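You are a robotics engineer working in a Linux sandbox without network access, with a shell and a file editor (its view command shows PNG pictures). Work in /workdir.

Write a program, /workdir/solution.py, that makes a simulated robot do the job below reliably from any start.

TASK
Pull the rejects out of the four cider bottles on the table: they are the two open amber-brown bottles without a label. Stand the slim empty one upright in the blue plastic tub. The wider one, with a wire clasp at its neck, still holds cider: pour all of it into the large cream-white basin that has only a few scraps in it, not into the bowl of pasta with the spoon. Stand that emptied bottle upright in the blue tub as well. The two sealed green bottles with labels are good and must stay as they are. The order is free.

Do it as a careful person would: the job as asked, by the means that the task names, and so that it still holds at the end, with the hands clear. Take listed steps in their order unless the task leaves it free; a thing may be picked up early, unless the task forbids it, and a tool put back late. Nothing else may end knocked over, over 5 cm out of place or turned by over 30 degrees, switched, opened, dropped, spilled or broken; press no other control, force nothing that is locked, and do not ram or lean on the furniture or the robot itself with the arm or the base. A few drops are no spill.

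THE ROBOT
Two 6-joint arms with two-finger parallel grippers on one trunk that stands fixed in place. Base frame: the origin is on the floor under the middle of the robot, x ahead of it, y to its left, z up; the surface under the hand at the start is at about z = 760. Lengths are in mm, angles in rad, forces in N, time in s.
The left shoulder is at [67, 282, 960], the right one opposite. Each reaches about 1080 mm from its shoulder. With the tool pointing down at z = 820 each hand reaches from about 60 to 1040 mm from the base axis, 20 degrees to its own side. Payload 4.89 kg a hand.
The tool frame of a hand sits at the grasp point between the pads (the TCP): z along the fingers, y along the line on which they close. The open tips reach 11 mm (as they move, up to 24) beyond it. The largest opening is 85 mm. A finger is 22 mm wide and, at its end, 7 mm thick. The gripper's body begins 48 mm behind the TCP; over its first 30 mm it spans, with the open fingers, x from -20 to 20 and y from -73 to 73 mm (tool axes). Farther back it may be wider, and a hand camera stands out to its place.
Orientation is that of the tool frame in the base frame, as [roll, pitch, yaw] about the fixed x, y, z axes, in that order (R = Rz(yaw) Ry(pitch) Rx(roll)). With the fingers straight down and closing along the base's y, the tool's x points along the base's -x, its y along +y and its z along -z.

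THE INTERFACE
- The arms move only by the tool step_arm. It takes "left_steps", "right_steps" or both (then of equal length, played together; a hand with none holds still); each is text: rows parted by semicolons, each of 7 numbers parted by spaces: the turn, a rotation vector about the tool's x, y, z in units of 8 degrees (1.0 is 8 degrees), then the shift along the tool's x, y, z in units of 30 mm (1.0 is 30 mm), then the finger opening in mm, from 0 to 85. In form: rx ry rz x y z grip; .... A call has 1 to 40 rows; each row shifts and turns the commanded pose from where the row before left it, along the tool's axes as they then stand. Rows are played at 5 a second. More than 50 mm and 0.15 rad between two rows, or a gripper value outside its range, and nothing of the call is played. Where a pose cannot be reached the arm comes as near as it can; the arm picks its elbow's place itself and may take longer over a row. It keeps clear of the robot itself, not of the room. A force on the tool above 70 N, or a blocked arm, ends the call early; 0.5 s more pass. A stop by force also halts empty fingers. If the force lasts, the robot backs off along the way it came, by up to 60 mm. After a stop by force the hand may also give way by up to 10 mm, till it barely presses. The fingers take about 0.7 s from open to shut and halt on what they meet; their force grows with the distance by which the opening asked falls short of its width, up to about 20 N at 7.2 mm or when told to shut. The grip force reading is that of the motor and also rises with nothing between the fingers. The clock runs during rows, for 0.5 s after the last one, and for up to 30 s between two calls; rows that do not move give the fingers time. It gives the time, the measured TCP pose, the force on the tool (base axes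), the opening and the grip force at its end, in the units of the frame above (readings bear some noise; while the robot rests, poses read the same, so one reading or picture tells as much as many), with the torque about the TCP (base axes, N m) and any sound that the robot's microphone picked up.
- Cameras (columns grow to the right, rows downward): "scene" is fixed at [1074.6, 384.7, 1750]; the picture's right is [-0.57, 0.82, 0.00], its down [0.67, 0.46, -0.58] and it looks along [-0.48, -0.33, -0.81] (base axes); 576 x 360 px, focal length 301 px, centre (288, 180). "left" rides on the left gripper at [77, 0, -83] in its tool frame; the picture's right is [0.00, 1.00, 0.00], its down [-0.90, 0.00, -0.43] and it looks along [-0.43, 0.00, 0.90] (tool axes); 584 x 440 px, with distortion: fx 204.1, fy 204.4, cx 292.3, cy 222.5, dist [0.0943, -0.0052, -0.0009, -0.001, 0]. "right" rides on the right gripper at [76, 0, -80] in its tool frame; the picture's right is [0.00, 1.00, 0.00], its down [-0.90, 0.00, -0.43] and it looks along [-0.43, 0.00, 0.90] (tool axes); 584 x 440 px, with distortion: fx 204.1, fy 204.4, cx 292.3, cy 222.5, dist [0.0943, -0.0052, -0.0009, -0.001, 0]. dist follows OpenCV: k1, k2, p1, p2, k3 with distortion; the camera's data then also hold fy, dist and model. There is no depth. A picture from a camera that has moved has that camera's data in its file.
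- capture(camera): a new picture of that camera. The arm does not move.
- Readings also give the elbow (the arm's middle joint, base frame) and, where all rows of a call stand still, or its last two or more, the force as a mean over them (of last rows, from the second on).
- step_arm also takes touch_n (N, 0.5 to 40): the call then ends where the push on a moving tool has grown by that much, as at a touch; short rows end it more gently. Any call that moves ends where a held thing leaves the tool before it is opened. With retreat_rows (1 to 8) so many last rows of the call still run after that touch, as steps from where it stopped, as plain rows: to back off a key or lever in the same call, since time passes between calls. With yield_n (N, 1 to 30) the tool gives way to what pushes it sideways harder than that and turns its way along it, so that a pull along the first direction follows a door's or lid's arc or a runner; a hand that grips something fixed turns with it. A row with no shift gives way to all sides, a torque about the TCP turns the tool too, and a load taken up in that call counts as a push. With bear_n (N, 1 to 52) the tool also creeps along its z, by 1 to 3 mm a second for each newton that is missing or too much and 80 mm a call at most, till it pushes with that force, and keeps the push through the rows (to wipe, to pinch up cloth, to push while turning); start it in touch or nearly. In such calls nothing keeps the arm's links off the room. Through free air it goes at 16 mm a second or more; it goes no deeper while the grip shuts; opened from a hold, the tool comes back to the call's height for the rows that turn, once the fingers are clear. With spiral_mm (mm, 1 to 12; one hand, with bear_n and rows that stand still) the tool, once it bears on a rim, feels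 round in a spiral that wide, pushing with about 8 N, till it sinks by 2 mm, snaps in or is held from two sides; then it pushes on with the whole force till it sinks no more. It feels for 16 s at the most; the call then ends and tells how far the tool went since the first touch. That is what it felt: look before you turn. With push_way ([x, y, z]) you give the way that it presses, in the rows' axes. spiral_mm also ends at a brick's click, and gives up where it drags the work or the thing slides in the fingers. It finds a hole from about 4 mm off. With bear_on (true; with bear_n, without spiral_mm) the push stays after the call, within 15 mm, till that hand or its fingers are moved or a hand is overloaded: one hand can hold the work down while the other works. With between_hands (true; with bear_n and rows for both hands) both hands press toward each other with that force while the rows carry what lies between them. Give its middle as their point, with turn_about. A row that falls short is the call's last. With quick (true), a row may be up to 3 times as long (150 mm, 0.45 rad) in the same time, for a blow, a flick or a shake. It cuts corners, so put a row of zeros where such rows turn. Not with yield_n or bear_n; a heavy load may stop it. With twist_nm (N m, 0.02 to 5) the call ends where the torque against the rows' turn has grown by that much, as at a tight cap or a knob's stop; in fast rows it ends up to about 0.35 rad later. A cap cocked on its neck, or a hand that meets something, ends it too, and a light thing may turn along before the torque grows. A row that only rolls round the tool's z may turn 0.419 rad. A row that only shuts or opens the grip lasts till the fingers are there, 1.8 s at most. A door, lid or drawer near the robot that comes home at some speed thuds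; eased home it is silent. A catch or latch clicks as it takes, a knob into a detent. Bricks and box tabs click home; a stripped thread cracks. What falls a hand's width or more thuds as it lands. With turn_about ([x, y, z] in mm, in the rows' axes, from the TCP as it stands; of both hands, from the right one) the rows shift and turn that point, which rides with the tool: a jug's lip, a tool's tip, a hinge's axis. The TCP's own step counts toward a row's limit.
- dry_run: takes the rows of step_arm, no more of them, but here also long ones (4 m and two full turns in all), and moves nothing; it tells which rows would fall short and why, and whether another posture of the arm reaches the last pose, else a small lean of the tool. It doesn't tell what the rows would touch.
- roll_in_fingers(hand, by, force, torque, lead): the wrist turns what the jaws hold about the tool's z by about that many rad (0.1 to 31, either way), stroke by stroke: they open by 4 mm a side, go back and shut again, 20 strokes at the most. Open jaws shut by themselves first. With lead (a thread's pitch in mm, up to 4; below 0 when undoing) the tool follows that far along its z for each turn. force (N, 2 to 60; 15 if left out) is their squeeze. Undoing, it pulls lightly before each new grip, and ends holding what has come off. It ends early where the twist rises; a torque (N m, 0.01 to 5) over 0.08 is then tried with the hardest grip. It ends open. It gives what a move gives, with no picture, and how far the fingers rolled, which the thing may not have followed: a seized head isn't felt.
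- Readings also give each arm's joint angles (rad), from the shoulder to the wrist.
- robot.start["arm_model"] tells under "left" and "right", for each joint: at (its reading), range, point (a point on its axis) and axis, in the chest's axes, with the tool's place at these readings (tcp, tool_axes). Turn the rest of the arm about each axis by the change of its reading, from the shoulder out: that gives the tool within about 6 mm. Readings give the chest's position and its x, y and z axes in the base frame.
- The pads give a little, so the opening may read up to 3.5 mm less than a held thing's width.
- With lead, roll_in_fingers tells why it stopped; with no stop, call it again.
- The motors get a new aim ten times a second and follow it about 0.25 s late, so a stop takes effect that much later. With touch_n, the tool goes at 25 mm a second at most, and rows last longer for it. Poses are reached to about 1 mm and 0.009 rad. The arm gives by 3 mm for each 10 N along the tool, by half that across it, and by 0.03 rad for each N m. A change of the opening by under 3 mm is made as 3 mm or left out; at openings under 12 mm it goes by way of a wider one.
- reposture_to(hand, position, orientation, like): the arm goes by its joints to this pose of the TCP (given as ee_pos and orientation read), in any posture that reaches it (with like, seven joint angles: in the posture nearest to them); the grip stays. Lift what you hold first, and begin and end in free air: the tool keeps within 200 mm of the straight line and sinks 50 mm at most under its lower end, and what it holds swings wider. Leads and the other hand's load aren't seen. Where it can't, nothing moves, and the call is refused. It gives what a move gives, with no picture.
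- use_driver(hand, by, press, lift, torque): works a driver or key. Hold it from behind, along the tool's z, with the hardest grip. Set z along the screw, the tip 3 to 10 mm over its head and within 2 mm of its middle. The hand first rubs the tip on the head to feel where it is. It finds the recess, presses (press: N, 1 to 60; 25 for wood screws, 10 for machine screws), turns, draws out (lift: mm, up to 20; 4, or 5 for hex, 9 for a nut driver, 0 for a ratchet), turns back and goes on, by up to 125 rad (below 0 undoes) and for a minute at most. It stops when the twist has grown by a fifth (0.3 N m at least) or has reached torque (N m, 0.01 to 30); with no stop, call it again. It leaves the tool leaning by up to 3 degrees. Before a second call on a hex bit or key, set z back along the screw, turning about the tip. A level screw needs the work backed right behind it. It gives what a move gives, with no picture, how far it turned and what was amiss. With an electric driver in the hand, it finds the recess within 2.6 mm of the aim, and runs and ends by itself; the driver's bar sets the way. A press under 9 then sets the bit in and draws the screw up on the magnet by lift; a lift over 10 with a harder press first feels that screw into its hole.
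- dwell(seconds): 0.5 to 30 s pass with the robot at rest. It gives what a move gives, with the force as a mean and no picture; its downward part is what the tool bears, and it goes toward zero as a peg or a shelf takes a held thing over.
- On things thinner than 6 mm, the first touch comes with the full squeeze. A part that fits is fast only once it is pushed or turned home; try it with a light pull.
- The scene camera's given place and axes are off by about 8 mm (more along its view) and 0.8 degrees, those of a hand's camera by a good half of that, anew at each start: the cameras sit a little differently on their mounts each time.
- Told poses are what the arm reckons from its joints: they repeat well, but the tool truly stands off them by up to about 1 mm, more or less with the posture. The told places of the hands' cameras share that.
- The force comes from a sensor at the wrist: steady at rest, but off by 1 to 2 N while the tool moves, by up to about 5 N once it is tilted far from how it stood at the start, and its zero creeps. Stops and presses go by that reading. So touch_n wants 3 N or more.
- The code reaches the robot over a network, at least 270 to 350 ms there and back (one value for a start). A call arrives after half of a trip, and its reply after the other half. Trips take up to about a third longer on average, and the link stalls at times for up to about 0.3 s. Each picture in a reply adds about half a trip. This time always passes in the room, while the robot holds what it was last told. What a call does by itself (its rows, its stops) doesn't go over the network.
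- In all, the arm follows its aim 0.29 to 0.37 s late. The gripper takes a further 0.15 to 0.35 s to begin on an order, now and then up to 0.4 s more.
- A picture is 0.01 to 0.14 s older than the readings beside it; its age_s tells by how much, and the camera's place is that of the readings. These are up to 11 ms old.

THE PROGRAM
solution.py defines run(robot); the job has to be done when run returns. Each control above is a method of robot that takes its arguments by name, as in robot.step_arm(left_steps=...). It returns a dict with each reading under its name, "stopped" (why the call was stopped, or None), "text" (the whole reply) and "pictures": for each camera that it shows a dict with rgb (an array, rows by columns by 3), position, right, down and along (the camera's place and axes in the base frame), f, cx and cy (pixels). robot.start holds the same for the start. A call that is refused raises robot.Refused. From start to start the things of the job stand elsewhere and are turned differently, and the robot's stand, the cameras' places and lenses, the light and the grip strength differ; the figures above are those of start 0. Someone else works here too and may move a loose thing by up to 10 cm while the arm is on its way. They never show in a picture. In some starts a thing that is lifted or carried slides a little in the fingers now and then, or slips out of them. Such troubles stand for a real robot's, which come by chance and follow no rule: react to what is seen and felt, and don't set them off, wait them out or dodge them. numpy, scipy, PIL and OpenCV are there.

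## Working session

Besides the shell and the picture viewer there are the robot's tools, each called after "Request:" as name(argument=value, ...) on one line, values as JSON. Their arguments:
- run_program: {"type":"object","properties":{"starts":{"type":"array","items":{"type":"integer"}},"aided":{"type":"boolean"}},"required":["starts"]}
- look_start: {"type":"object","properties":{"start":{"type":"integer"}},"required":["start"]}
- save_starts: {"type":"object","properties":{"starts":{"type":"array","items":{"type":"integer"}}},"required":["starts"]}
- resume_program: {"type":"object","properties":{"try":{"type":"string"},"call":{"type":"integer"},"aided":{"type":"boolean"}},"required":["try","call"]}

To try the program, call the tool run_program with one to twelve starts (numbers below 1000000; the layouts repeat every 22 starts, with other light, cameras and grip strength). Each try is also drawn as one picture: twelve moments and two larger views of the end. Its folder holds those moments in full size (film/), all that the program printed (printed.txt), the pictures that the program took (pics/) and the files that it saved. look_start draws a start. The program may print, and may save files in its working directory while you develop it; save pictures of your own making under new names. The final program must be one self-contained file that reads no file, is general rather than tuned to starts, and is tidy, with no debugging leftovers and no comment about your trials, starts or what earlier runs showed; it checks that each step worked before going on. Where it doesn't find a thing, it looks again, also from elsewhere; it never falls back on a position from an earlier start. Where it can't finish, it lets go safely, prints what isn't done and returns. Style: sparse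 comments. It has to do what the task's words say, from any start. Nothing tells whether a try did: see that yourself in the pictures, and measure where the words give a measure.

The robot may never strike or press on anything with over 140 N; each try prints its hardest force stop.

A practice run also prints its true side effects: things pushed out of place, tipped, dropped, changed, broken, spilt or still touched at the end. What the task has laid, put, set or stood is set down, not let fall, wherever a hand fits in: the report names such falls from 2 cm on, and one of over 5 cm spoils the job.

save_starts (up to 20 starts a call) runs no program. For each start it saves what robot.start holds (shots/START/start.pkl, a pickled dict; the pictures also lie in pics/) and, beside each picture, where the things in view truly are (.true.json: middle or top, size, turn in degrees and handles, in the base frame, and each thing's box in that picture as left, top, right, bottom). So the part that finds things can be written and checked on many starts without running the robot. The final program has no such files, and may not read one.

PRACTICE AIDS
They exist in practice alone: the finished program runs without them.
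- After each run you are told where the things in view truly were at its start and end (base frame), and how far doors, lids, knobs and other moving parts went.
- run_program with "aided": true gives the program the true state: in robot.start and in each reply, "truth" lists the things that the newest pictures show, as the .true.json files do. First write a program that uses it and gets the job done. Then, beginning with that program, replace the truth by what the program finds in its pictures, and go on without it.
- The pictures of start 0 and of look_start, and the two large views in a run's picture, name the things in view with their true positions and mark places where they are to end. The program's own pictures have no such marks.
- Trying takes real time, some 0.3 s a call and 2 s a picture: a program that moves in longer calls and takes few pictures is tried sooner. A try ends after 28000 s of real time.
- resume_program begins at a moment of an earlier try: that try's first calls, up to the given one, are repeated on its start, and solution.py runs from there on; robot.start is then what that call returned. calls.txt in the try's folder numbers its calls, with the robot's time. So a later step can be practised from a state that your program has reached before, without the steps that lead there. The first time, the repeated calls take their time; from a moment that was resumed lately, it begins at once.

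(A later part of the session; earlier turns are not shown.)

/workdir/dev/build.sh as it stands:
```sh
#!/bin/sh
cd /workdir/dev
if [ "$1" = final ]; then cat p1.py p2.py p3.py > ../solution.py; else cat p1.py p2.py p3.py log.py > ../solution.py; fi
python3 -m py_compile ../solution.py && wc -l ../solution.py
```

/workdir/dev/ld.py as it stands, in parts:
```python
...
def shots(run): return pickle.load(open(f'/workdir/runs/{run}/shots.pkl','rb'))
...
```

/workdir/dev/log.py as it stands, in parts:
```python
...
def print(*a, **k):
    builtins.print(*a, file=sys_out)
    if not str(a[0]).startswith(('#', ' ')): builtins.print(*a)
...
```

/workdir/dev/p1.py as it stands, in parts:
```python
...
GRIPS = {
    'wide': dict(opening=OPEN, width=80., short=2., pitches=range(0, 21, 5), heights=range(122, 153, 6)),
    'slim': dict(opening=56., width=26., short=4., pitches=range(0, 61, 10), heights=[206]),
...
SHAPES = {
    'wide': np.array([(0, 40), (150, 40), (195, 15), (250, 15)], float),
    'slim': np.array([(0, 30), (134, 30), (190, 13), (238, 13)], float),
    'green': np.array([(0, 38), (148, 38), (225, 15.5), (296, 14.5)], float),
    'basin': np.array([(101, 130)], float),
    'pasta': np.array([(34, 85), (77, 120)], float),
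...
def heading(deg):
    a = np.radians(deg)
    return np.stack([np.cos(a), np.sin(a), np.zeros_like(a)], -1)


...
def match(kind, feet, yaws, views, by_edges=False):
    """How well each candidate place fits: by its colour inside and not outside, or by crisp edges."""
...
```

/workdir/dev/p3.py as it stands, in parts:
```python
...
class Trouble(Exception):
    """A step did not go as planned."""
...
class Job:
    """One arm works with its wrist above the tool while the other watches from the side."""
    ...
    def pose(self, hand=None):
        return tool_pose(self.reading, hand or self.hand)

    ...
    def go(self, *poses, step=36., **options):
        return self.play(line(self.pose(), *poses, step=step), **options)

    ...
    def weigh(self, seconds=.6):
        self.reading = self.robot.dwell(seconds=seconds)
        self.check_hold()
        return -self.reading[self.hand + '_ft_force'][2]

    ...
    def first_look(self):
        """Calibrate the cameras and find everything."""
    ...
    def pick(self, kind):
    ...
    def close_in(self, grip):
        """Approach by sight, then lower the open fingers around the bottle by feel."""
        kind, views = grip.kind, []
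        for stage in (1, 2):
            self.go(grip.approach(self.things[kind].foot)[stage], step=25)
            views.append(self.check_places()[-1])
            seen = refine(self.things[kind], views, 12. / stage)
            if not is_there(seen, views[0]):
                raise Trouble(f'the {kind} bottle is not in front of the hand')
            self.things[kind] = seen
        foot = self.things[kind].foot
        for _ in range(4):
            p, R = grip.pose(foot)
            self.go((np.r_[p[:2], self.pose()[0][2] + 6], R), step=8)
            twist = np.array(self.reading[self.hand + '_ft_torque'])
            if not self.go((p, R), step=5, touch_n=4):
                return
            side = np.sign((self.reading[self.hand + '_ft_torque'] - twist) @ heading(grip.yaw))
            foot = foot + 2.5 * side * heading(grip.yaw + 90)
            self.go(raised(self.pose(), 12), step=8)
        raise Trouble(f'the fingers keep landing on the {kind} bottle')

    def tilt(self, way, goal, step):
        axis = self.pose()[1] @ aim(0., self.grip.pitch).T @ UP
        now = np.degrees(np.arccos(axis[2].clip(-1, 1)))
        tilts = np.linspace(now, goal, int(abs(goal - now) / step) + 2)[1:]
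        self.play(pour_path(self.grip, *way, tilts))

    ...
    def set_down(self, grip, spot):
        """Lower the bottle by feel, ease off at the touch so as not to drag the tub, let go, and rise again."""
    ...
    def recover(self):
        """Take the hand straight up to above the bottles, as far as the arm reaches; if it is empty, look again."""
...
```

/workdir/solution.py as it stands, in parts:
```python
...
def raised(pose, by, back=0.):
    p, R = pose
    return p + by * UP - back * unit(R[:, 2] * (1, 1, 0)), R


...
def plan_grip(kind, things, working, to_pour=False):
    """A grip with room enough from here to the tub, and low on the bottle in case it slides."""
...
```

Request:
run_program(starts=[56,57,58,59,60,61,62,63,64,65,66,67])

```text
start 56: the program ran to its end; ended at 237 s after 78 calls; force stops 0; side effects: none; picture: runs/026_start56/film.png
truly, at the start (base frame, mm): empty bottle middle [912.0, -38.0, 879.0], turned 175.0 degrees; washing up bowl middle [676.0, -15.0, 807.0], turned -4.0 degrees; table cider bottle middle [994.0, 238.0, 885.0], turned -90.0 degrees; pomace basin middle [678.0, -411.0, 811.0], turned 11.0 degrees; cider bottle middle [936.0, 77.0, 908.0], turned -28.0 degrees; cider bottle middle [932.0, -163.0, 908.0], turned -179.0 degrees; table fork middle [641.0, 287.0, 768.0], turned -85.0 degrees
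truly, at the end (base frame, mm): empty bottle middle [626.0, -9.0, 885.0], turned 171.0 degrees; washing up bowl middle [678.0, -16.0, 807.0], turned -4.0 degrees; table cider bottle middle [726.0, -21.0, 891.0], turned -124.0 degrees; pomace basin middle [678.0, -411.0, 811.0], turned 11.0 degrees; cider bottle middle [936.0, 77.0, 908.0], turned -28.0 degrees; cider bottle middle [932.0, -163.0, 908.0], turned -179.0 degrees; table cider bottle wire bail middle [726.0, -21.0, 1019.0], turned to 0.0 degrees (shut 0.0, open 105.0)
truly, parts that move: table cider bottle wire bail turns from 0 (shut) to 105 (open) degrees: 0 at the start, 0 to 0 on the way, 0 at the end
Done.

start 57: the program ran to its end; ended at 216 s after 78 calls; force stops 0; side effects: none; picture: runs/026_start57/film.png
truly, at the start (base frame, mm): empty bottle middle [879.0, -1.0, 879.0], turned -174.0 degrees; washing up bowl middle [648.0, 79.0, 807.0], turned -78.0 degrees; table cider bottle middle [1106.0, 463.0, 885.0], turned -162.0 degrees; pomace basin middle [659.0, -246.0, 811.0], turned 5.0 degrees; cider bottle middle [928.0, 108.0, 908.0], turned -10.0 degrees; cider bottle middle [900.0, -120.0, 908.0], turned -171.0 degrees; table fork middle [641.0, 338.0, 768.0], turned -85.0 degrees; side plate middle [664.0, 458.0, 770.0], turned 123.0 degrees
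truly, at the end (base frame, mm): empty bottle middle [637.0, 127.0, 885.0], turned -168.0 degrees; washing up bowl middle [649.0, 75.0, 807.0], turned -78.0 degrees; table cider bottle middle [657.0, 29.0, 891.0], turned 163.0 degrees; pomace basin middle [659.0, -246.0, 811.0], turned 5.0 degrees; cider bottle middle [928.0, 108.0, 908.0], turned -10.0 degrees; cider bottle middle [900.0, -120.0, 908.0], turned -171.0 degrees; table cider bottle wire bail middle [657.0, 29.0, 1019.0], turned to 0.0 degrees (shut 0.0, open 105.0)
truly, parts that move: table cider bottle wire bail turns from 0 (shut) to 105 (open) degrees: 0 at the start, 0 to 0.1 on the way, 0 at the end
Done.

start 58: the program ran to its end; ended at 671 s after 323 calls; force stops 0; side effects: none; picture: runs/026_start58/film.png
truly, at the start (base frame, mm): empty bottle middle [890.0, -59.0, 879.0], turned 142.0 degrees; washing up bowl middle [590.0, 9.0, 807.0], turned 95.0 degrees; table cider bottle middle [1055.0, 408.0, 885.0], turned 74.0 degrees; pomace basin middle [599.0, -398.0, 811.0], turned -31.0 degrees; cider bottle middle [880.0, 119.0, 908.0], turned 11.0 degrees; cider bottle middle [920.0, -200.0, 908.0], turned -90.0 degrees
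truly, at the end (base frame, mm): empty bottle middle [585.0, 62.0, 885.0], turned 132.0 degrees; washing up bowl middle [591.0, 12.0, 807.0], turned 95.0 degrees; table cider bottle middle [592.0, -41.0, 891.0], turned 79.0 degrees; pomace basin middle [599.0, -398.0, 811.0], turned -31.0 degrees; cider bottle middle [880.0, 119.0, 908.0], turned 11.0 degrees; cider bottle middle [920.0, -200.0, 908.0], turned -90.0 degrees; table cider bottle wire bail middle [592.0, -41.0, 1019.0], turned to 0.0 degrees (shut 0.0, open 105.0); check place mat middle [636.0, 83.0, 761.0], its own corners [[489.0, 313.0, 762.0], [491.0, -129.0, 762.0], [777.0, -140.0, 763.0], [775.0, 302.0, 762.0]], 100% lying open
truly, parts that move: table cider bottle wire bail turns from 0 (shut) to 105 (open) degrees: 0 at the start, 0 to 0 on the way, 0 at the end
Trying again: the fingers keep landing on the wide bottle
Trying again: the fingers keep landing on the wide bottle
Trying again: the fingers keep landing on the wide bottle
Trying again: the fingers keep landing on the wide bottle
Trying again: the fingers keep landing on the wide bottle
Trying again: the fingers keep landing on the wide bottle
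Trying again: the fingers keep landing on the wide bottle
Done.

start 59: the program ran to its end; ended at 214 s after 79 calls; force stops 0; side effects: none; picture: runs/026_start59/film.png
truly, at the start (base frame, mm): empty bottle middle [852.0, 8.0, 879.0], turned 41.0 degrees; washing up bowl middle [651.0, 122.0, 807.0], turned 87.0 degrees; table cider bottle middle [944.0, 338.0, 885.0], turned -90.0 degrees; pomace basin middle [605.0, -187.0, 811.0], turned -2.0 degrees; cider bottle middle [831.0, 160.0, 908.0], turned 89.0 degrees; cider bottle middle [920.0, -100.0, 908.0], turned -90.0 degrees
truly, at the end (base frame, mm): empty bottle middle [647.0, 80.0, 885.0], turned 61.0 degrees; washing up bowl middle [652.0, 130.0, 807.0], turned 87.0 degrees; table cider bottle middle [656.0, 179.0, 891.0], turned -107.0 degrees; pomace basin middle [605.0, -187.0, 811.0], turned -2.0 degrees; cider bottle middle [831.0, 160.0, 908.0], turned 89.0 degrees; cider bottle middle [920.0, -100.0, 908.0], turned -90.0 degrees; table cider bottle wire bail middle [656.0, 179.0, 1019.0], turned to 0.0 degrees (shut 0.0, open 105.0)
truly, parts that move: table cider bottle wire bail turns from 0 (shut) to 105 (open) degrees: 0 at the start, 0 to 0 on the way, 0 at the end
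Done.

start 60: the program ran to its end; ended at 277 s after 110 calls; force stops 0; side effects: none; picture: runs/026_start60/film.png
truly, at the start (base frame, mm): empty bottle middle [915.0, -51.0, 879.0], turned 164.0 degrees; washing up bowl middle [620.0, 10.0, 807.0], turned 168.0 degrees; table cider bottle middle [1077.0, 398.0, 885.0], turned -152.0 degrees; pomace basin middle [637.0, -447.0, 811.0], turned -176.0 degrees; cider bottle middle [867.0, 132.0, 908.0], turned 91.0 degrees; cider bottle middle [920.0, -200.0, 908.0], turned -90.0 degrees
truly, at the end (base frame, mm): empty bottle middle [570.0, 24.0, 885.0], turned 165.0 degrees; washing up bowl middle [629.0, 9.0, 807.0], turned 168.0 degrees; table cider bottle middle [678.0, -3.0, 892.0], turned -178.0 degrees; pomace basin middle [637.0, -447.0, 811.0], turned -176.0 degrees; cider bottle middle [867.0, 132.0, 908.0], turned 91.0 degrees; cider bottle middle [920.0, -200.0, 908.0], turned -90.0 degrees; table cider bottle wire bail middle [675.0, -3.0, 1020.0], turned to -0.0 degrees (shut 0.0, open 105.0); check place mat middle [636.0, 84.0, 762.0], its own corners [[489.0, 312.0, 762.0], [493.0, -130.0, 762.0], [778.0, -135.0, 763.0], [775.0, 301.0, 762.0]], 100% lying open
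truly, parts that move: table cider bottle wire bail turns from 0 (shut) to 105 (open) degrees: 0 at the start, 0 to 0 on the way, -0 at the end
Trying again: the slim bottle slid in the fingers
Done.

start 61: the program ran to its end; ended at 226 s after 79 calls; force stops 0; side effects: none; picture: runs/026_start61/film.png
truly, at the start (base frame, mm): empty bottle middle [886.0, -13.0, 879.0], turned 147.0 degrees; washing up bowl middle [652.0, 96.0, 807.0], turned 6.0 degrees; table cider bottle middle [944.0, 288.0, 885.0], turned -90.0 degrees; pomace basin middle [633.0, -332.0, 811.0], turned 23.0 degrees; cider bottle middle [899.0, 110.0, 908.0], turned 46.0 degrees; cider bottle middle [860.0, -119.0, 908.0], turned 1.0 degrees; table fork middle [591.0, 338.0, 768.0], turned -85.0 degrees; check place mat middle [636.0, 134.0, 762.0], its own corners [[489.0, 362.0, 762.0], [493.0, -80.0, 762.0], [779.0, -85.0, 763.0], [775.0, 352.0, 762.0]], 100% lying open
truly, at the end (base frame, mm): empty bottle middle [604.0, 93.0, 885.0], turned 120.0 degrees; washing up bowl middle [658.0, 97.0, 807.0], turned 7.0 degrees; table cider bottle middle [708.0, 102.0, 891.0], turned -150.0 degrees; pomace basin middle [633.0, -332.0, 811.0], turned 23.0 degrees; cider bottle middle [899.0, 110.0, 908.0], turned 46.0 degrees; cider bottle middle [860.0, -119.0, 908.0], turned 1.0 degrees; table cider bottle wire bail middle [708.0, 103.0, 1019.0], turned to 0.0 degrees (shut 0.0, open 105.0)
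truly, parts that move: table cider bottle wire bail turns from 0 (shut) to 105 (open) degrees: 0 at the start, 0 to 0 on the way, 0 at the end
Done.

start 62: the program ran to its end; ended at 212 s after 78 calls; force stops 0; side effects: none; picture: runs/026_start62/film.png
truly, at the start (base frame, mm): empty bottle middle [892.0, -14.0, 879.0], turned 42.0 degrees; washing up bowl middle [648.0, 52.0, 807.0], turned -80.0 degrees; table cider bottle middle [944.0, 238.0, 885.0], turned -90.0 degrees; pomace basin middle [658.0, -280.0, 811.0], turned -2.0 degrees; cider bottle middle [871.0, 109.0, 908.0], turned -137.0 degrees; cider bottle middle [870.0, -163.0, 908.0], turned -11.0 degrees; table fork middle [591.0, 288.0, 768.0], turned -85.0 degrees; check place mat middle [636.0, 84.0, 762.0], its own corners [[489.0, 312.0, 762.0], [493.0, -130.0, 762.0], [779.0, -135.0, 763.0], [775.0, 301.0, 762.0]], 100% lying open; side plate middle [614.0, 408.0, 770.0], turned 123.0 degrees
truly, at the end (base frame, mm): empty bottle middle [655.0, 1.0, 885.0], turned 59.0 degrees; washing up bowl middle [647.0, 55.0, 807.0], turned -80.0 degrees; table cider bottle middle [647.0, 100.0, 891.0], turned -137.0 degrees; pomace basin middle [658.0, -280.0, 811.0], turned -2.0 degrees; cider bottle middle [871.0, 109.0, 908.0], turned -137.0 degrees; cider bottle middle [870.0, -163.0, 908.0], turned -11.0 degrees; table cider bottle wire bail middle [647.0, 100.0, 1019.0], turned to 0.0 degrees (shut 0.0, open 105.0); check place mat middle [636.0, 84.0, 762.0], its own corners [[489.0, 312.0, 762.0], [493.0, -130.0, 762.0], [779.0, -135.0, 763.0], [775.0, 301.0, 762.0]], 100% lying open
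truly, parts that move: table cider bottle wire bail turns from 0 (shut) to 105 (open) degrees: 0 at the start, 0 to 0 on the way, 0 at the end
Done.

start 63: the program ran to its end; ended at 228 s after 78 calls; force stops 0; side effects: none; picture: runs/026_start63/film.png
truly, at the start (base frame, mm): empty bottle middle [929.0, -47.0, 879.0], turned 140.0 degrees; washing up bowl middle [746.0, 43.0, 808.0], turned 91.0 degrees; table cider bottle middle [994.0, 288.0, 885.0], turned -90.0 degrees; pomace basin middle [647.0, -413.0, 811.0], turned 150.0 degrees; cider bottle middle [952.0, 147.0, 908.0], turned -165.0 degrees; cider bottle middle [970.0, -150.0, 908.0], turned -90.0 degrees
truly, at the end (base frame, mm): empty bottle middle [743.0, 88.0, 885.0], turned 171.0 degrees; washing up bowl middle [747.0, 37.0, 807.0], turned 91.0 degrees; table cider bottle middle [746.0, -13.0, 892.0], turned -140.0 degrees; pomace basin middle [647.0, -413.0, 811.0], turned 150.0 degrees; cider bottle middle [952.0, 147.0, 908.0], turned -165.0 degrees; cider bottle middle [970.0, -150.0, 908.0], turned -90.0 degrees; table cider bottle wire bail middle [745.0, -13.0, 1019.0], turned to 0.0 degrees (shut 0.0, open 105.0)
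truly, parts that move: table cider bottle wire bail turns from 0 (shut) to 105 (open) degrees: 0 at the start, 0 to 0.1 on the way, 0 at the end
Done.

start 64: the program ran to its end; ended at 218 s after 82 calls; force stops 0; side effects: none; picture: runs/026_start64/film.png
truly, at the start (base frame, mm): empty bottle middle [951.0, 26.0, 879.0], turned -69.0 degrees; washing up bowl middle [647.0, 132.0, 807.0], turned 84.0 degrees; table cider bottle middle [994.0, 288.0, 885.0], turned -90.0 degrees; pomace basin middle [650.0, -238.0, 811.0], turned 93.0 degrees; cider bottle middle [923.0, 172.0, 908.0], turned 180.0 degrees; cider bottle middle [920.0, -111.0, 908.0], turned -170.0 degrees; table fork middle [641.0, 338.0, 768.0], turned -85.0 degrees
truly, at the end (base frame, mm): empty bottle middle [647.0, 180.0, 885.0], turned -67.0 degrees; washing up bowl middle [646.0, 129.0, 807.0], turned 84.0 degrees; table cider bottle middle [638.0, 80.0, 891.0], turned -104.0 degrees; pomace basin middle [650.0, -238.0, 811.0], turned 93.0 degrees; cider bottle middle [923.0, 172.0, 908.0], turned 180.0 degrees; cider bottle middle [920.0, -111.0, 908.0], turned -170.0 degrees; table cider bottle wire bail middle [638.0, 80.0, 1019.0], turned to 0.0 degrees (shut 0.0, open 105.0)
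truly, parts that move: table cider bottle wire bail turns from 0 (shut) to 105 (open) degrees: 0 at the start, 0 to 0 on the way, 0 at the end
No longer where it was: wide
Done.

start 65: the program ran to its end; ended at 224 s after 78 calls; force stops 0; side effects: none; picture: runs/026_start65/film.png
truly, at the start (base frame, mm): empty bottle middle [950.0, 14.0, 879.0], turned -103.0 degrees; washing up bowl middle [679.0, 57.0, 807.0], turned 7.0 degrees; table cider bottle middle [994.0, 338.0, 885.0], turned -90.0 degrees; pomace basin middle [662.0, -248.0, 811.0], turned 89.0 degrees; cider bottle middle [912.0, 186.0, 908.0], turned 116.0 degrees; cider bottle middle [970.0, -100.0, 908.0], turned -90.0 degrees
truly, at the end (base frame, mm): empty bottle middle [629.0, 57.0, 885.0], turned -99.0 degrees; washing up bowl middle [683.0, 58.0, 807.0], turned 7.0 degrees; table cider bottle middle [734.0, 64.0, 891.0], turned -118.0 degrees; pomace basin middle [662.0, -248.0, 811.0], turned 89.0 degrees; cider bottle middle [912.0, 186.0, 908.0], turned 116.0 degrees; cider bottle middle [970.0, -100.0, 908.0], turned -90.0 degrees; table cider bottle wire bail middle [734.0, 65.0, 1019.0], turned to 0.0 degrees (shut 0.0, open 105.0)
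truly, parts that move: table cider bottle wire bail turns from 0 (shut) to 105 (open) degrees: 0 at the start, 0 to 0 on the way, 0 at the end
Done.

start 66: the program ran to its end; ended at 213 s after 78 calls; force stops 0; side effects: none; picture: runs/026_start66/film.png
truly, at the start (base frame, mm): empty bottle middle [913.0, 71.0, 879.0], turned 111.0 degrees; washing up bowl middle [619.0, 110.0, 807.0], turned 61.0 degrees; table cider bottle middle [944.0, 338.0, 885.0], turned -90.0 degrees; pomace basin middle [588.0, -270.0, 811.0], turned 177.0 degrees; cider bottle middle [847.0, 201.0, 908.0], turned 77.0 degrees; cider bottle middle [846.0, -48.0, 908.0], turned 114.0 degrees; table fork middle [591.0, 388.0, 768.0], turned -85.0 degrees; check place mat middle [636.0, 183.0, 761.0], its own corners [[489.0, 413.0, 762.0], [491.0, -29.0, 762.0], [777.0, -40.0, 763.0], [775.0, 402.0, 762.0]], 100% lying open; table cider bottle wire bail middle [944.0, 338.0, 1013.0], turned to 0.0 degrees (shut 0.0, open 105.0); side plate middle [614.0, 508.0, 770.0], turned 123.0 degrees
truly, at the end (base frame, mm): empty bottle middle [640.0, 155.0, 885.0], turned 95.0 degrees; washing up bowl middle [615.0, 104.0, 807.0], turned 61.0 degrees; table cider bottle middle [593.0, 62.0, 891.0], turned -123.0 degrees; pomace basin middle [588.0, -270.0, 811.0], turned 177.0 degrees; cider bottle middle [847.0, 201.0, 908.0], turned 77.0 degrees; cider bottle middle [846.0, -48.0, 908.0], turned 114.0 degrees; table cider bottle wire bail middle [593.0, 63.0, 1019.0], turned to 0.0 degrees (shut 0.0, open 105.0)
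truly, parts that move: table cider bottle wire bail turns from 0 (shut) to 105 (open) degrees: 0 at the start, 0 to 0 on the way, 0 at the end
Done.

start 67: the program ran to its end; ended at 215 s after 78 calls; force stops 0; side effects: none; picture: runs/026_start67/film.png
truly, at the start (base frame, mm): empty bottle middle [896.0, -8.0, 879.0], turned 114.0 degrees; washing up bowl middle [609.0, 49.0, 808.0], turned -16.0 degrees; table cider bottle middle [944.0, 288.0, 885.0], turned -90.0 degrees; pomace basin middle [614.0, -297.0, 811.0], turned 0.0 degrees; cider bottle middle [857.0, 144.0, 908.0], turned 74.0 degrees; cider bottle middle [923.0, -115.0, 908.0], turned -85.0 degrees; table cider bottle wire bail middle [944.0, 288.0, 1013.0], turned to 0.0 degrees (shut 0.0, open 105.0); table fork middle [591.0, 338.0, 768.0], turned -85.0 degrees; check place mat middle [637.0, 134.0, 762.0], its own corners [[489.0, 362.0, 762.0], [494.0, -80.0, 762.0], [780.0, -85.0, 762.0], [775.0, 352.0, 762.0]], 100% lying open; side plate middle [614.0, 458.0, 770.0], turned 123.0 degrees; serving spoon middle [860.0, 376.0, 825.0], turned 6.0 degrees; table cider bottle stopper middle [830.0, 280.0, 771.0], turned -90.0 degrees
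truly, at the end (base frame, mm): empty bottle middle [563.0, 66.0, 885.0], turned 113.0 degrees; washing up bowl middle [615.0, 48.0, 807.0], turned -16.0 degrees; table cider bottle middle [664.0, 32.0, 891.0], turned -141.0 degrees; pomace basin middle [614.0, -297.0, 811.0], turned 0.0 degrees; cider bottle middle [857.0, 144.0, 908.0], turned 74.0 degrees; cider bottle middle [923.0, -115.0, 908.0], turned -85.0 degrees; table cider bottle wire bail middle [665.0, 33.0, 1019.0], turned to 0.0 degrees (shut 0.0, open 105.0)
truly, parts that move: table cider bottle wire bail turns from 0 (shut) to 105 (open) degrees: 0 at the start, 0 to 0 on the way, 0 at the end
Done.
```

View /workdir/runs/026_start58/film.png

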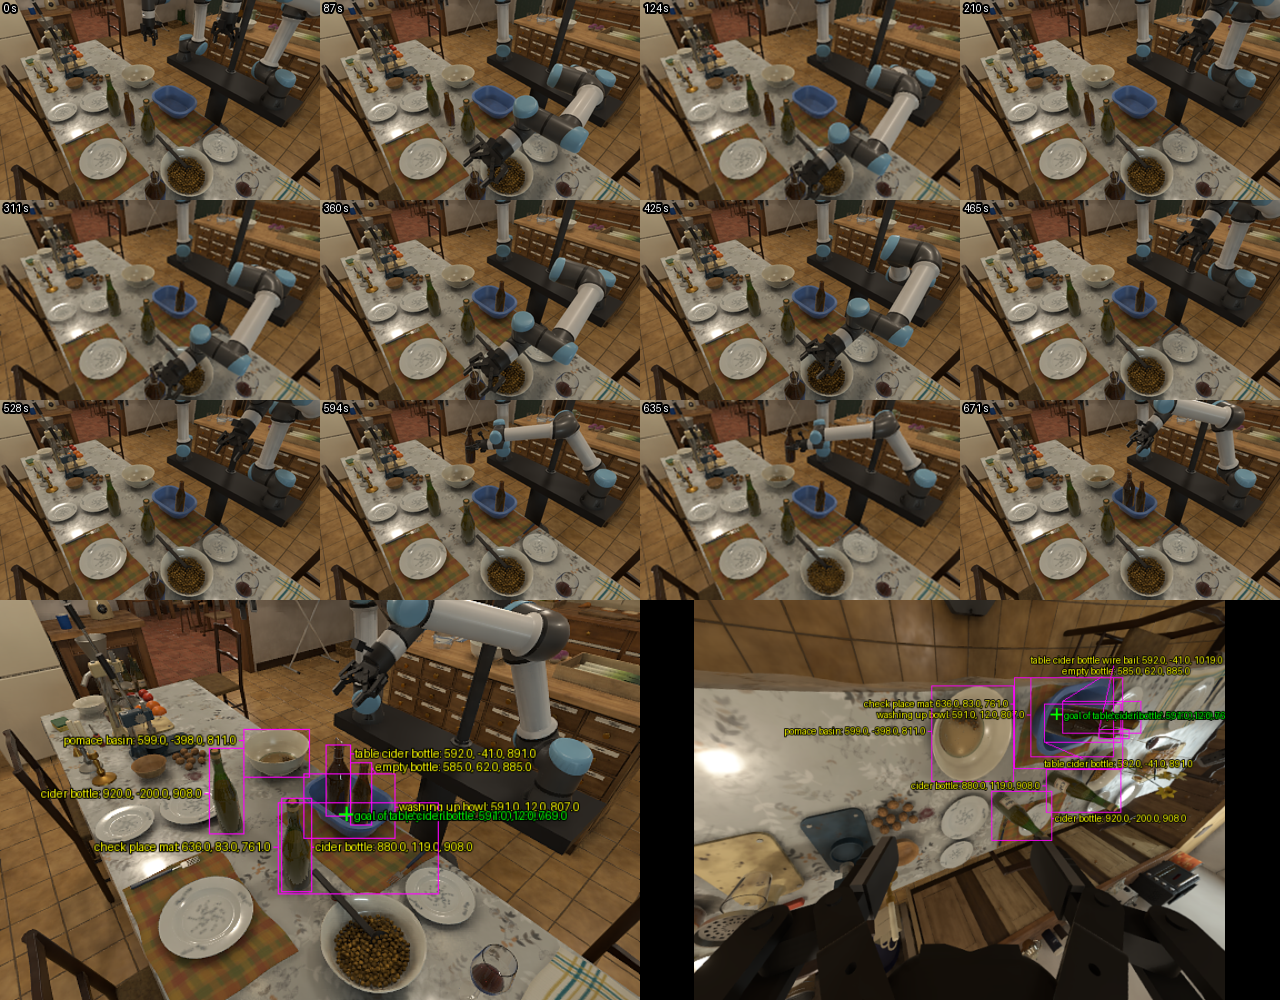

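```bash
cd /workdir; sed -n 14,48p runs/026_start58/calls.txt | tr '\n' ';'; echo; ls runs/026_start58/pics | head -60 | tr '\n' ' '; grep -h "grip Grip" runs/*start14/log.txt runs/*start36/log.txt
```

```text
14 54.7 s step_arm;15 55.0 s capture;16 55.5 s capture;17 56.0 s capture;18 58.5 s step_arm;19 58.8 s capture;20 59.3 s capture;21 59.8 s capture;22 61.2 s step_arm;23 66.0 s step_arm;24 67.3 s step_arm;25 68.5 s step_arm;26 70.9 s step_arm;27 72.3 s step_arm;28 73.5 s step_arm;29 75.6 s step_arm;30 77.0 s step_arm;31 78.2 s step_arm;32 80.3 s step_arm;33 81.7 s step_arm;34 83.1 s step_arm;35 86.5 s step_arm;36 86.9 s capture;37 87.4 s capture;38 87.9 s capture;39 93.5 s step_arm;40 93.8 s capture;41 94.3 s capture;42 94.9 s capture;43 98.5 s step_arm;44 98.8 s capture;45 109.1 s step_arm;46 109.4 s capture;47 109.9 s capture;48 110.3 s capture;
000_left.json 000_left.png 000_right.json 000_right.png 000_scene.json 000_scene.png 002_right.json 002_right.png 005_right.json 005_right.png 008_left.json 008_left.png 010_left.json 010_left.png 011_scene.json 011_scene.png 014_scene.json 014_scene.png 015_right.json 015_right.png 016_left.json 016_left.png 018_scene.json 018_scene.png 019_right.json 019_right.png 020_left.json 020_left.png 022_scene.json 022_scene.png 023_right.json 023_right.png 024_left.json 024_left.png 043_scene.json 043_scene.png 044_right.json 044_right.png 045_left.json 045_left.png 048_scene.json 048_scene.png 049_right.json 049_right.png 050_left.json 050_left.png 052_left.json 052_left.png 056_scene.json 056_scene.png 057_right.json 057_right.png 058_left.json 058_left.png 060_scene.json 060_scene.png 061_right.json 061_right.png 062_left.json 062_left.png    grip Grip(hand='left', kind='wide', yaw=np.float64(-0.8199546035335695), pitch=15.0,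 height=122.0) [1056.1  406.8  760. ]
   grip Grip(hand='left', kind='slim', yaw=np.float64(-30.073244920089977), pitch=0.0, height=206.0) [890.3 -60.5 760. ]
   grip Grip(hand='left', kind='slim', yaw=np.float64(-30.091718308798384), pitch=0.0, height=206.0) [889.7 -60.1 760. ]
   grip Grip(hand='left', kind='wide', yaw=np.float64(-0.8662212112823349), pitch=15.0, height=122.0) [1055.2  406.6  760. ]
   grip Grip(hand='left', kind='slim', yaw=np.float64(-30.243675621879326), pitch=0.0, height=206.0) [828.  -26.9 760. ]grep: runs/*start36/log.txt: No such file or directory
```

```bash
cd /workdir; dev/build.sh; printf '\nATTEMPTS = 2\n' >> solution.py
```

```text
1179 ../solution.py
```

Request:
run_program(starts=[58], aided=true)

```text
start 58: the program ran to its end; ended at 159 s after 79 calls; force stops 0; side effects: none; picture: runs/027_start58/film.png
truly, at the start (base frame, mm): empty bottle middle [890.0, -59.0, 879.0], turned 142.0 degrees; washing up bowl middle [590.0, 9.0, 807.0], turned 95.0 degrees; table cider bottle middle [1055.0, 408.0, 885.0], turned 74.0 degrees; pomace basin middle [599.0, -398.0, 811.0], turned -31.0 degrees; cider bottle middle [880.0, 119.0, 908.0], turned 11.0 degrees; cider bottle middle [920.0, -200.0, 908.0], turned -90.0 degrees
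truly, at the end (base frame, mm): empty bottle middle [890.0, -59.0, 879.0], turned 142.0 degrees; washing up bowl middle [590.0, 9.0, 807.0], turned 95.0 degrees; table cider bottle middle [1056.0, 408.0, 885.0], turned 73.0 degrees; pomace basin middle [599.0, -398.0, 811.0], turned -31.0 degrees; cider bottle middle [880.0, 119.0, 908.0], turned 11.0 degrees; cider bottle middle [920.0, -200.0, 908.0], turned -90.0 degrees; check place mat middle [636.0, 83.0, 761.0], its own corners [[489.0, 313.0, 762.0], [491.0, -129.0, 762.0], [777.0, -140.0, 763.0], [775.0, 302.0, 762.0]], 100% lying open
truly, parts that move: table cider bottle wire bail turns from 0 (shut) to 105 (open) degrees: 0 at the start, 0 to 0 on the way, 0 at the end
Trying again: the fingers keep landing on the wide bottle
Trying again: the fingers keep landing on the wide bottle
Not done: pour the cider into the basin; stand the wide bottle in the tub; stand the slim bottle in the tub
real 334
```

```bash
cd /workdir; cp dev/final_026.py solution.py; grep -vE "shot|fits" runs/027_start58/log.txt | sed -E 's/np.float64\(([-0-9]+)[.0-9]*\)/\1/g; s/step_ //' | cut -c1-190 | head -64
```

```text
#1 t=2.5 first_look<g r p=[679.8, -220.1, 1259.6] F=[-0.2, 0.4, -0.2] T=[-0.03, -0.04, -0.03] w=85.2 0.1  
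      TRUE slim [890.0, -59.0, 879.0] yaw 142.0 tilt 0
      TRUE tub [590.0, 9.0, 807.0] yaw 95.0 tilt 0
      TRUE wide [1055.0, 408.0, 885.0] yaw 74.0 tilt 0
      TRUE basin [599.0, -398.0, 811.0] yaw -31.0 tilt 0
#3 t=7.0 first_look<g r p=[520.7, -640.0, 1281.4] F=[-0.8, 0.6, -0.6] T=[-0.06, -0.09, -0.08] w=85.2 0.1  
#5 t=12.2 repos reposture<work_with r p=[520.7, -640.4, 1280.8] F=[-1.1, 0.3, -0.8] T=[0.0, -0.15, -0.11] w=85.2 0.1  
#7 t=15.7 first_look<g l p=[609.8, 0.3, 1200.5] F=[-0.8, 0.9, -0.9] T=[-0.16, -0.2, -0.12] w=85.2 0.0  
   things basin(600,-399 0.67) pasta(876,397 0.58) tub(593,8,95d 0.86) spoon(853,392,281d 0.57) green 1(885,117 0.48) green 2(923,-200 0.49) slim(895,-61 0.78) wide(1061,406 0.42)
#10 t=53.5 travel<pick l p=[921.0, 406.7, 1091.7] F=[-1.3, 0.8, -1.5] T=[-0.09, -0.3, -0.17] w=85.2 0.1  
#14 t=57.2 close_in<g l p=[973.6, 407.0, 982.3] F=[-1.0, 0.9, -1.4] T=[-0.09, -0.27, -0.17] w=85.2 0.0  
   there [1062.3  407.7  760. ] core 0.98 edges 0.58
#18 t=60.9 close_in<g l p=[1060.6, 408.3, 962.1] F=[-1.4, 1.0, -1.3] T=[-0.1, -0.3, -0.19] w=85.2 0.1  
   there [1061.1  407.6  760. ] core 0.97 edges 0.57
#22 t=63.7 close_in<g l p=[1059.4, 407.0, 968.4] F=[-0.8, 0.9, -1.2] T=[-0.09, -0.24, -0.18] w=85.2 0.0  
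#23 t=68.4 close_in<g l p=[1059.7, 406.9, 895.3] F=[-1.2, 1.0, -0.6] T=[-0.09, -0.24, -0.18] w=85.2 0.1 stopped in row 19 (left hand): the force on the tool changed by as much as  
#24 t=69.8 close_in<g l p=[1059.8, 407.1, 906.8] F=[-0.9, 0.5, -1.4] T=[-0.06, -0.29, -0.14] w=85.2 0.1  
#25 t=71.0 close_in<g l p=[1058.9, 408.0, 912.7] F=[-1.2, 0.7, -1.3] T=[-0.09, -0.28, -0.16] w=85.2 0.0  
#26 t=73.4 close_in<g l p=[1059.2, 407.8, 892.9] F=[-1.5, 0.7, -0.7] T=[-0.1, -0.27, -0.16] w=85.2 0.1 stopped in row 8 (left hand): the force on the tool changed by as much as w 
#27 t=74.8 close_in<g l p=[1059.0, 407.7, 904.2] F=[-1.0, 0.7, -1.6] T=[-0.07, -0.31, -0.16] w=85.2 0.1  
#28 t=76.0 close_in<g l p=[1059.0, 405.3, 910.5] F=[-1.1, 0.9, -1.6] T=[-0.08, -0.31, -0.2] w=85.2 0.2  
#29 t=78.2 close_in<g l p=[1058.7, 405.3, 891.2] F=[-0.8, 0.8, -1.2] T=[-0.09, -0.25, -0.17] w=85.2 0.1 stopped in row 7 (left hand): the force on the tool changed by as much as w 
#30 t=79.6 close_in<g l p=[1058.5, 405.4, 904.1] F=[-0.9, 0.9, -1.8] T=[-0.09, -0.33, -0.2] w=85.2 0.0  
#31 t=80.8 close_in<g l p=[1058.9, 402.8, 909.9] F=[-0.7, 2.4, -2.5] T=[-0.1, -0.3, -0.21] w=85.2 0.1  
      TRUE wide [1055.0, 406.0, 885.0] yaw 74.0 tilt 1
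#32 t=82.2 close_in<g l p=[1059.9, 402.8, 909.1] F=[-1.1, 3.0, -2.4] T=[-0.13, -0.23, -0.23] w=85.2 0.0 stopped in row 3 (left hand): the force on the tool changed by as much as w 
      TRUE wide [1056.0, 406.0, 885.0] yaw 73.0 tilt 1
#33 t=83.6 close_in<g l p=[1059.2, 402.8, 920.6] F=[-0.6, 1.9, -2.6] T=[-0.11, -0.31, -0.13] w=85.2 0.0  
      TRUE wide [1056.0, 406.0, 885.0] yaw 73.0 tilt 0
   grip Grip(hand='left', kind='wide', yaw=-0, pitch=15.0, height=122.0) [1061.1  407.6  760. ]
Trying again: the fingers keep landing on the wide bottle
#34 t=85.0 set_fingers<recover l p=[1059.2, 402.8, 920.8] F=[-0.7, 2.4, -2.1] T=[-0.12, -0.25, -0.2] w=85.2 0.1  
#35 t=88.0 recover l p=[1058.8, 402.9, 1021.5] F=[-0.9, 1.2, -1.9] T=[-0.1, -0.35, -0.23] w=85.2 0.0  
      TRUE wide [1056.0, 408.0, 885.0] yaw 73.0 tilt 0
#39 t=95.2 travel<look_for l p=[559.6, 283.0, 1250.6] F=[-0.4, 1.1, -1.1] T=[-0.15, -0.17, -0.15] w=85.2 0.1  
#43 t=100.2 travel<look_for l p=[609.8, 0.2, 1199.4] F=[-0.8, 1.3, -0.9] T=[-0.2, -0.2, -0.18] w=85.2 0.1  
   things basin(600,-399 0.67) pasta(876,397 0.58) tub(593,8,95d 0.86) spoon(853,392,281d 0.57) green 1(885,117 0.48) green 2(923,-200 0.49) slim(895,-61 0.78) wide(1067,407 0.43)
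#45 t=111.2 travel<pick l p=[924.4, 409.9, 1092.6] F=[-1.3, 0.5, -1.8] T=[-0.08, -0.35, -0.12] w=85.2 0.0  
#49 t=115.0 close_in<g l p=[980.4, 408.8, 982.9] F=[-1.1, 1.1, -1.2] T=[-0.11, -0.24, -0.21] w=85.2 0.0  
   there [1063.   407.2  760. ] core 0.96 edges 0.58
#53 t=118.4 close_in<g l p=[1060.8, 407.4, 962.0] F=[-1.2, 0.7, -1.7] T=[-0.09, -0.3, -0.16] w=85.2 0.1  
   there [1062.1  407.4  760. ] core 0.98 edges 0.57
#57 t=121.3 close_in<g l p=[1060.3, 407.9, 967.4] F=[-0.8, 0.8, -2.0] T=[-0.09, -0.36, -0.16] w=85.2 0.1  
#58 t=126.0 close_in<g l p=[1060.7, 407.5, 896.0] F=[-1.2, 0.9, -1.5] T=[-0.09, -0.3, -0.19] w=85.2 0.1 stopped in row 19 (left hand): the force on the tool changed by as much as  
#59 t=127.4 close_in<g l p=[1060.4, 407.4, 907.9] F=[-1.2, 0.5, -1.7] T=[-0.08, -0.31, -0.14] w=85.2 0.2  
#60 t=128.6 close_in<g l p=[1059.9, 405.1, 913.2] F=[-1.2, 1.1, -1.7] T=[-0.09, -0.3, -0.23] w=85.2 0.1  
#61 t=130.9 close_in<g l p=[1059.5, 405.4, 893.5] F=[-1.5, 0.7, -1.6] T=[-0.09, -0.34, -0.16] w=85.2 0.0 stopped in row 8 (left hand): the force on the tool changed by as much as w 
#62 t=132.3 close_in<g l p=[1059.6, 405.3, 905.5] F=[-1.6, 0.7, -1.4] T=[-0.1, -0.3, -0.16] w=85.2 0.2  
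#63 t=133.6 close_in<g l p=[1060.4, 407.6, 910.9] F=[-0.9, 0.6, -1.7] T=[-0.09, -0.31, -0.14] w=85.2 0.1  
#64 t=135.6 close_in<g l p=[1060.0, 407.3, 894.8] F=[-0.9, 1.0, -1.3] T=[-0.1, -0.27, -0.2] w=85.2 0.2 stopped in row 6 (left hand): the force on the tool changed by as much as w 
#65 t=137.1 close_in<g l p=[1060.1, 407.6, 906.6] F=[-1.3, 0.7, -1.9] T=[-0.09, -0.35, -0.16] w=85.2 0.0  
#66 t=138.3 close_in<g l p=[1060.3, 404.7, 913.4] F=[-0.9, 0.5, -1.5] T=[-0.07, -0.28, -0.13] w=85.2 0.1  
#67 t=140.5 close_in<g l p=[1060.6, 404.5, 895.2] F=[-1.0, 1.0, -1.2] T=[-0.08, -0.25, -0.18] w=85.2 0.0 stopped in row 7 (left hand): the force on the tool changed by as much as w 
#68 t=141.9 close_in<g l p=[1060.1, 404.6, 907.3] F=[-1.0, 0.7, -1.7] T=[-0.09, -0.32, -0.16] w=85.2 0.1  
   grip Grip(hand='left', kind='wide', yaw=-0, pitch=15.0, height=122.0) [1062.1  407.4  760. ]
Trying again: the fingers keep landing on the wide bottle
#69 t=143.3 set_fingers<recover l p=[1060.1, 404.6, 907.3] F=[-1.1, 0.9, -1.5] T=[-0.1, -0.3, -0.19] w=85.2 0.0  
#70 t=146.5 recover<leave l p=[1059.3, 404.5, 1013.7] F=[-0.9, 0.7, -1.7] T=[-0.08, -0.31, -0.15] w=85.2 0.1  
#74 t=153.7 travel<look_for l p=[559.9, 279.6, 1249.3] F=[-0.1, 0.5, -0.9] T=[-0.11, -0.13, -0.07] w=85.2 0.1  
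#78 t=158.7 travel<look_for l p=[609.5, -0.9, 1199.6] F=[-0.5, 1.6, -0.8] T=[-0.22, -0.17, -0.21] w=85.2 0.0  
   things basin(600,-399 0.67) pasta(876,397 0.58) tub(593,8,95d 0.86) spoon(853,392,281d 0.57) green 1(885,117 0.48) green 2(923,-200 0.49) slim(895,-61 0.78) wide(1067,408 0.44)
Not done: pour the cider into the basin; stand the wide bottle in the tub; stand the slim bottle in the tub
real 334
```

```bash
cd /workdir/runs; python3 - <<'EOF'
import re,glob,numpy as np
E={'wide':[],'slim':[]}
for f in sorted(glob.glob('01[1-59]*/log.txt')+glob.glob('02*/log.txt')):
    true={}; seen=set(); stops=[]
    for l in open(f):
        m=re.match(r'\s+TRUE (wide|slim) \[([^]]*)\]',l)
        if m: true[m.group(1)]=np.array(eval(m.group(2)))
        if 'close_in' in l and 'stopped' in l: stops.append(round(float(re.search(r'p=\[[^,]*,[^,]*, ([0-9.]+)',l).group(1))-760))
        m=re.search(r"grip Grip\(hand='(\w+)', kind='(\w+)', yaw=(?:np.float64\()?([-0-9.]+)\)?, pitch=([0-9.]+).*\[([^]]*)\]",l)
        if m and m.group(2) in true:
            k=m.group(2); est=np.array([float(x) for x in m.group(5).split()]); a=np.radians(float(m.group(3))); d=(est-true[k])[:2]
            key=(f.split('_')[1],k)
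            if np.hypot(*d)<20 and k not in seen: E[k].append((d@[np.cos(a),np.sin(a)],d@[-np.sin(a),np.cos(a)],int(re.search(r'start(\d+)',f).group(1)))); seen.add(k)
    if stops: print(f,stops)
for k,e in E.items():
    e=np.array(e); u=np.array([e[e[:,2]==s][:,:2].mean(0) for s in sorted(set(e[:,2]))])
    print(k,len(u),'along mean %.1f sd %.1f min %.1f max %.1f | side mean %.1f sd %.1f max %.1f'%(u[:,0].mean(),u[:,0].std(),u[:,0].min(),u[:,0].max(),u[:,1].mean(),u[:,1].std(),abs(u[:,1]).max())); print(np.sort(u[:,0]).round(1))
EOF
grep -h "close_in.*stopped" 00[4-9]*/log.txt 010*/log.txt | cut -c1-130 | head -20
cd ../dev; python3 - <<'EOF'
exec(open('p1.py').read()+open('p2.py').read()+open('p3.py').read()+open('ld.py').read())
S=shots('027_start58'); print(S[-1]['fix'])
for i,s in enumerate(S[:14]): print(i,s['tag'],s['cam'])
EOF
cat ld.py
```

```text
027_start58/log.txt [135, 133, 131, 149, 136, 134, 135, 135]
wide 25 along mean 1.1 sd 1.5 min -1.6 max 5.1 | side mean -1.1 sd 1.2 max 2.7
[-1.6 -1.4 -1.1 -0.5 -0.4 -0.2  0.1  0.5  0.5  0.7  0.7  1.   1.2  1.4
  1.6  1.9  2.   2.1  2.1  2.1  2.3  2.3  2.3  2.5  5.1]
slim 24 along mean 1.5 sd 1.4 min -1.4 max 4.2 | side mean -0.8 sd 1.0 max 2.7
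[-1.4 -0.6 -0.2 -0.1  0.   0.5  0.5  0.6  0.7  0.9  1.1  1.6  1.7  2.2
  2.2  2.4  2.5  2.6  2.7  2.7  2.8  3.   4.1  4.2]
{'left': array([-6.98897514,  3.91934056, -1.05451435, -0.56435381]), 'right': array([-2.89495678, -1.16239999, -0.29056075, -0.00365515]), 'scene': array([-6.45679227, -5.46026858,  7.67554242, -0.13867855])}
0 2 first_look<g right
1 4 first_look<g right
2 6 first_look<g left
3 8 first_look<g left
4 9 first_look<g scene
5 11 check_places scene
6 12 check_places right
7 13 check_places left
8 15 check_places scene
9 16 check_places right
10 17 check_places left
11 19 check_places scene
12 20 check_places right
13 21 check_places left
import pickle
def shots(run): return pickle.load(open(f'/workdir/runs/{run}/shots.pkl','rb'))
def job_at(sh):
    j=Job.__new__(Job); j.reading=sh['reply']; j.mount=sh['mount']; j.fix=sh['fix']; j.opening=sh['opening']; j.hand=sh['hand']
    j.grip=sh['grip'] and Grip(**sh['grip']); j.things={k:Thing(*v) for k,v in sh['things'].items()}; j.picture=lambda cam: sh['pic']
    return j
def view_at(sh): return job_at(sh).view(sh['cam'])
SHORT = {'table cider bottle': 'wide', 'empty bottle': 'slim', 'cider bottle': 'green', 'pomace basin': 'basin', 'washing up bowl': 'tub'}
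def true_at(sh): return {SHORT[t['name']]:np.array(t['centre']) for t in sh['truth'] or [] if t['name'] in SHORT}
def draw(v,things=(),tint=None):
    im=v.picture['rgb'][:,:,::-1].copy() if tint is None else cv2.cvtColor((v.tints[tint]*255).astype(np.uint8),cv2.COLOR_GRAY2BGR)
    im[v.clear==0,2]=110
    for t in things:
        p,n,e=outline(t.kind,t.foot[None],np.array([t.yaw]),v.centre)
        for u in v.project(p[0][e[0]]): cv2.circle(im,tuple((u+.5).astype(int)),1,(0,255,255),-1)
    return imgrep: 00[4-9]*/log.txt: No such file or directory
```

```bash
cd /workdir/dev; python3 - <<'EOF'
p1=open('p1.py').read(); assert 'width=80., short=2.' in p1
open('p1.py','w').write(p1.replace('width=80., short=2.','width=80., short=5.'))
p3=open('p3.py').read()
old=p3[p3.index("        foot = self.things[kind].foot\n        for _ in range(4):"):p3.index("    def tilt(self")]
new='''        foot, free = self.things[kind].foot, np.array(self.reading[self.hand + '_ft_force'])
        ahead, aside = heading(grip.yaw), heading(grip.yaw + 90)
        for _ in range(4):
            p, R = grip.pose(foot)
            self.go((np.r_[p[:2], self.pose()[0][2] + 6], R), step=8)
            if not self.go((p, R), step=5, touch_n=4):
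                return
            # Once the fingers are past the bottle's shoulder, it is the palm that has met it.
            if self.pose()[0][2] < foot[2] + SHAPES[kind][1, 0] - 4:
                foot = foot - 3 * ahead
            else:
                foot = foot + 3 * np.sign((self.reading[self.hand + '_ft_force'] - free) @ aside) * aside
            self.go(raised(self.pose(), 12), step=8)
        raise Trouble(f'the hand keeps landing on the {kind} bottle')

'''
open('p3.py','w').write(p3.replace(old,new))
EOF
cat > exp2.py <<'EOF'


# ---- experiment: wrong estimates
_rf = refine
OFFS = {}
def refine(thing, views, within=7.):
    t = _rf(thing, views, within)
    if within == 6. and t.kind == 'wide' and OFFS.get('v') is not None:
        t.foot = t.foot + OFFS['v']; print('   offset', OFFS['v'])
    return t
is_there = lambda b, v: True
def work(self):
    self.first_look()
    for along, side in ((0, 0), (9, 0), (0, 7), (0, -7), (-4, 0), (0, 11)):
        _, grip = plan_grip('wide', self.things, self.hand, True)
        OFFS['v'] = along * heading(grip.yaw) + side * heading(grip.yaw + 90)
        try:
            self.pick('wide')
            self.weigh(1.)
            self.set_down(self.grip, self.things['wide'].foot - OFFS['v'] * 0)
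        except Trouble as t:
            print('Trouble', t)
            if self.grip: return
        self.unsure.add('wide'); self.recover()
        if 'wide' not in self.things: return
Job.work = work
EOF
./build.sh; cat exp2.py >> ../solution.py; python3 -m py_compile ../solution.py
```

```text
1182 ../solution.py
```

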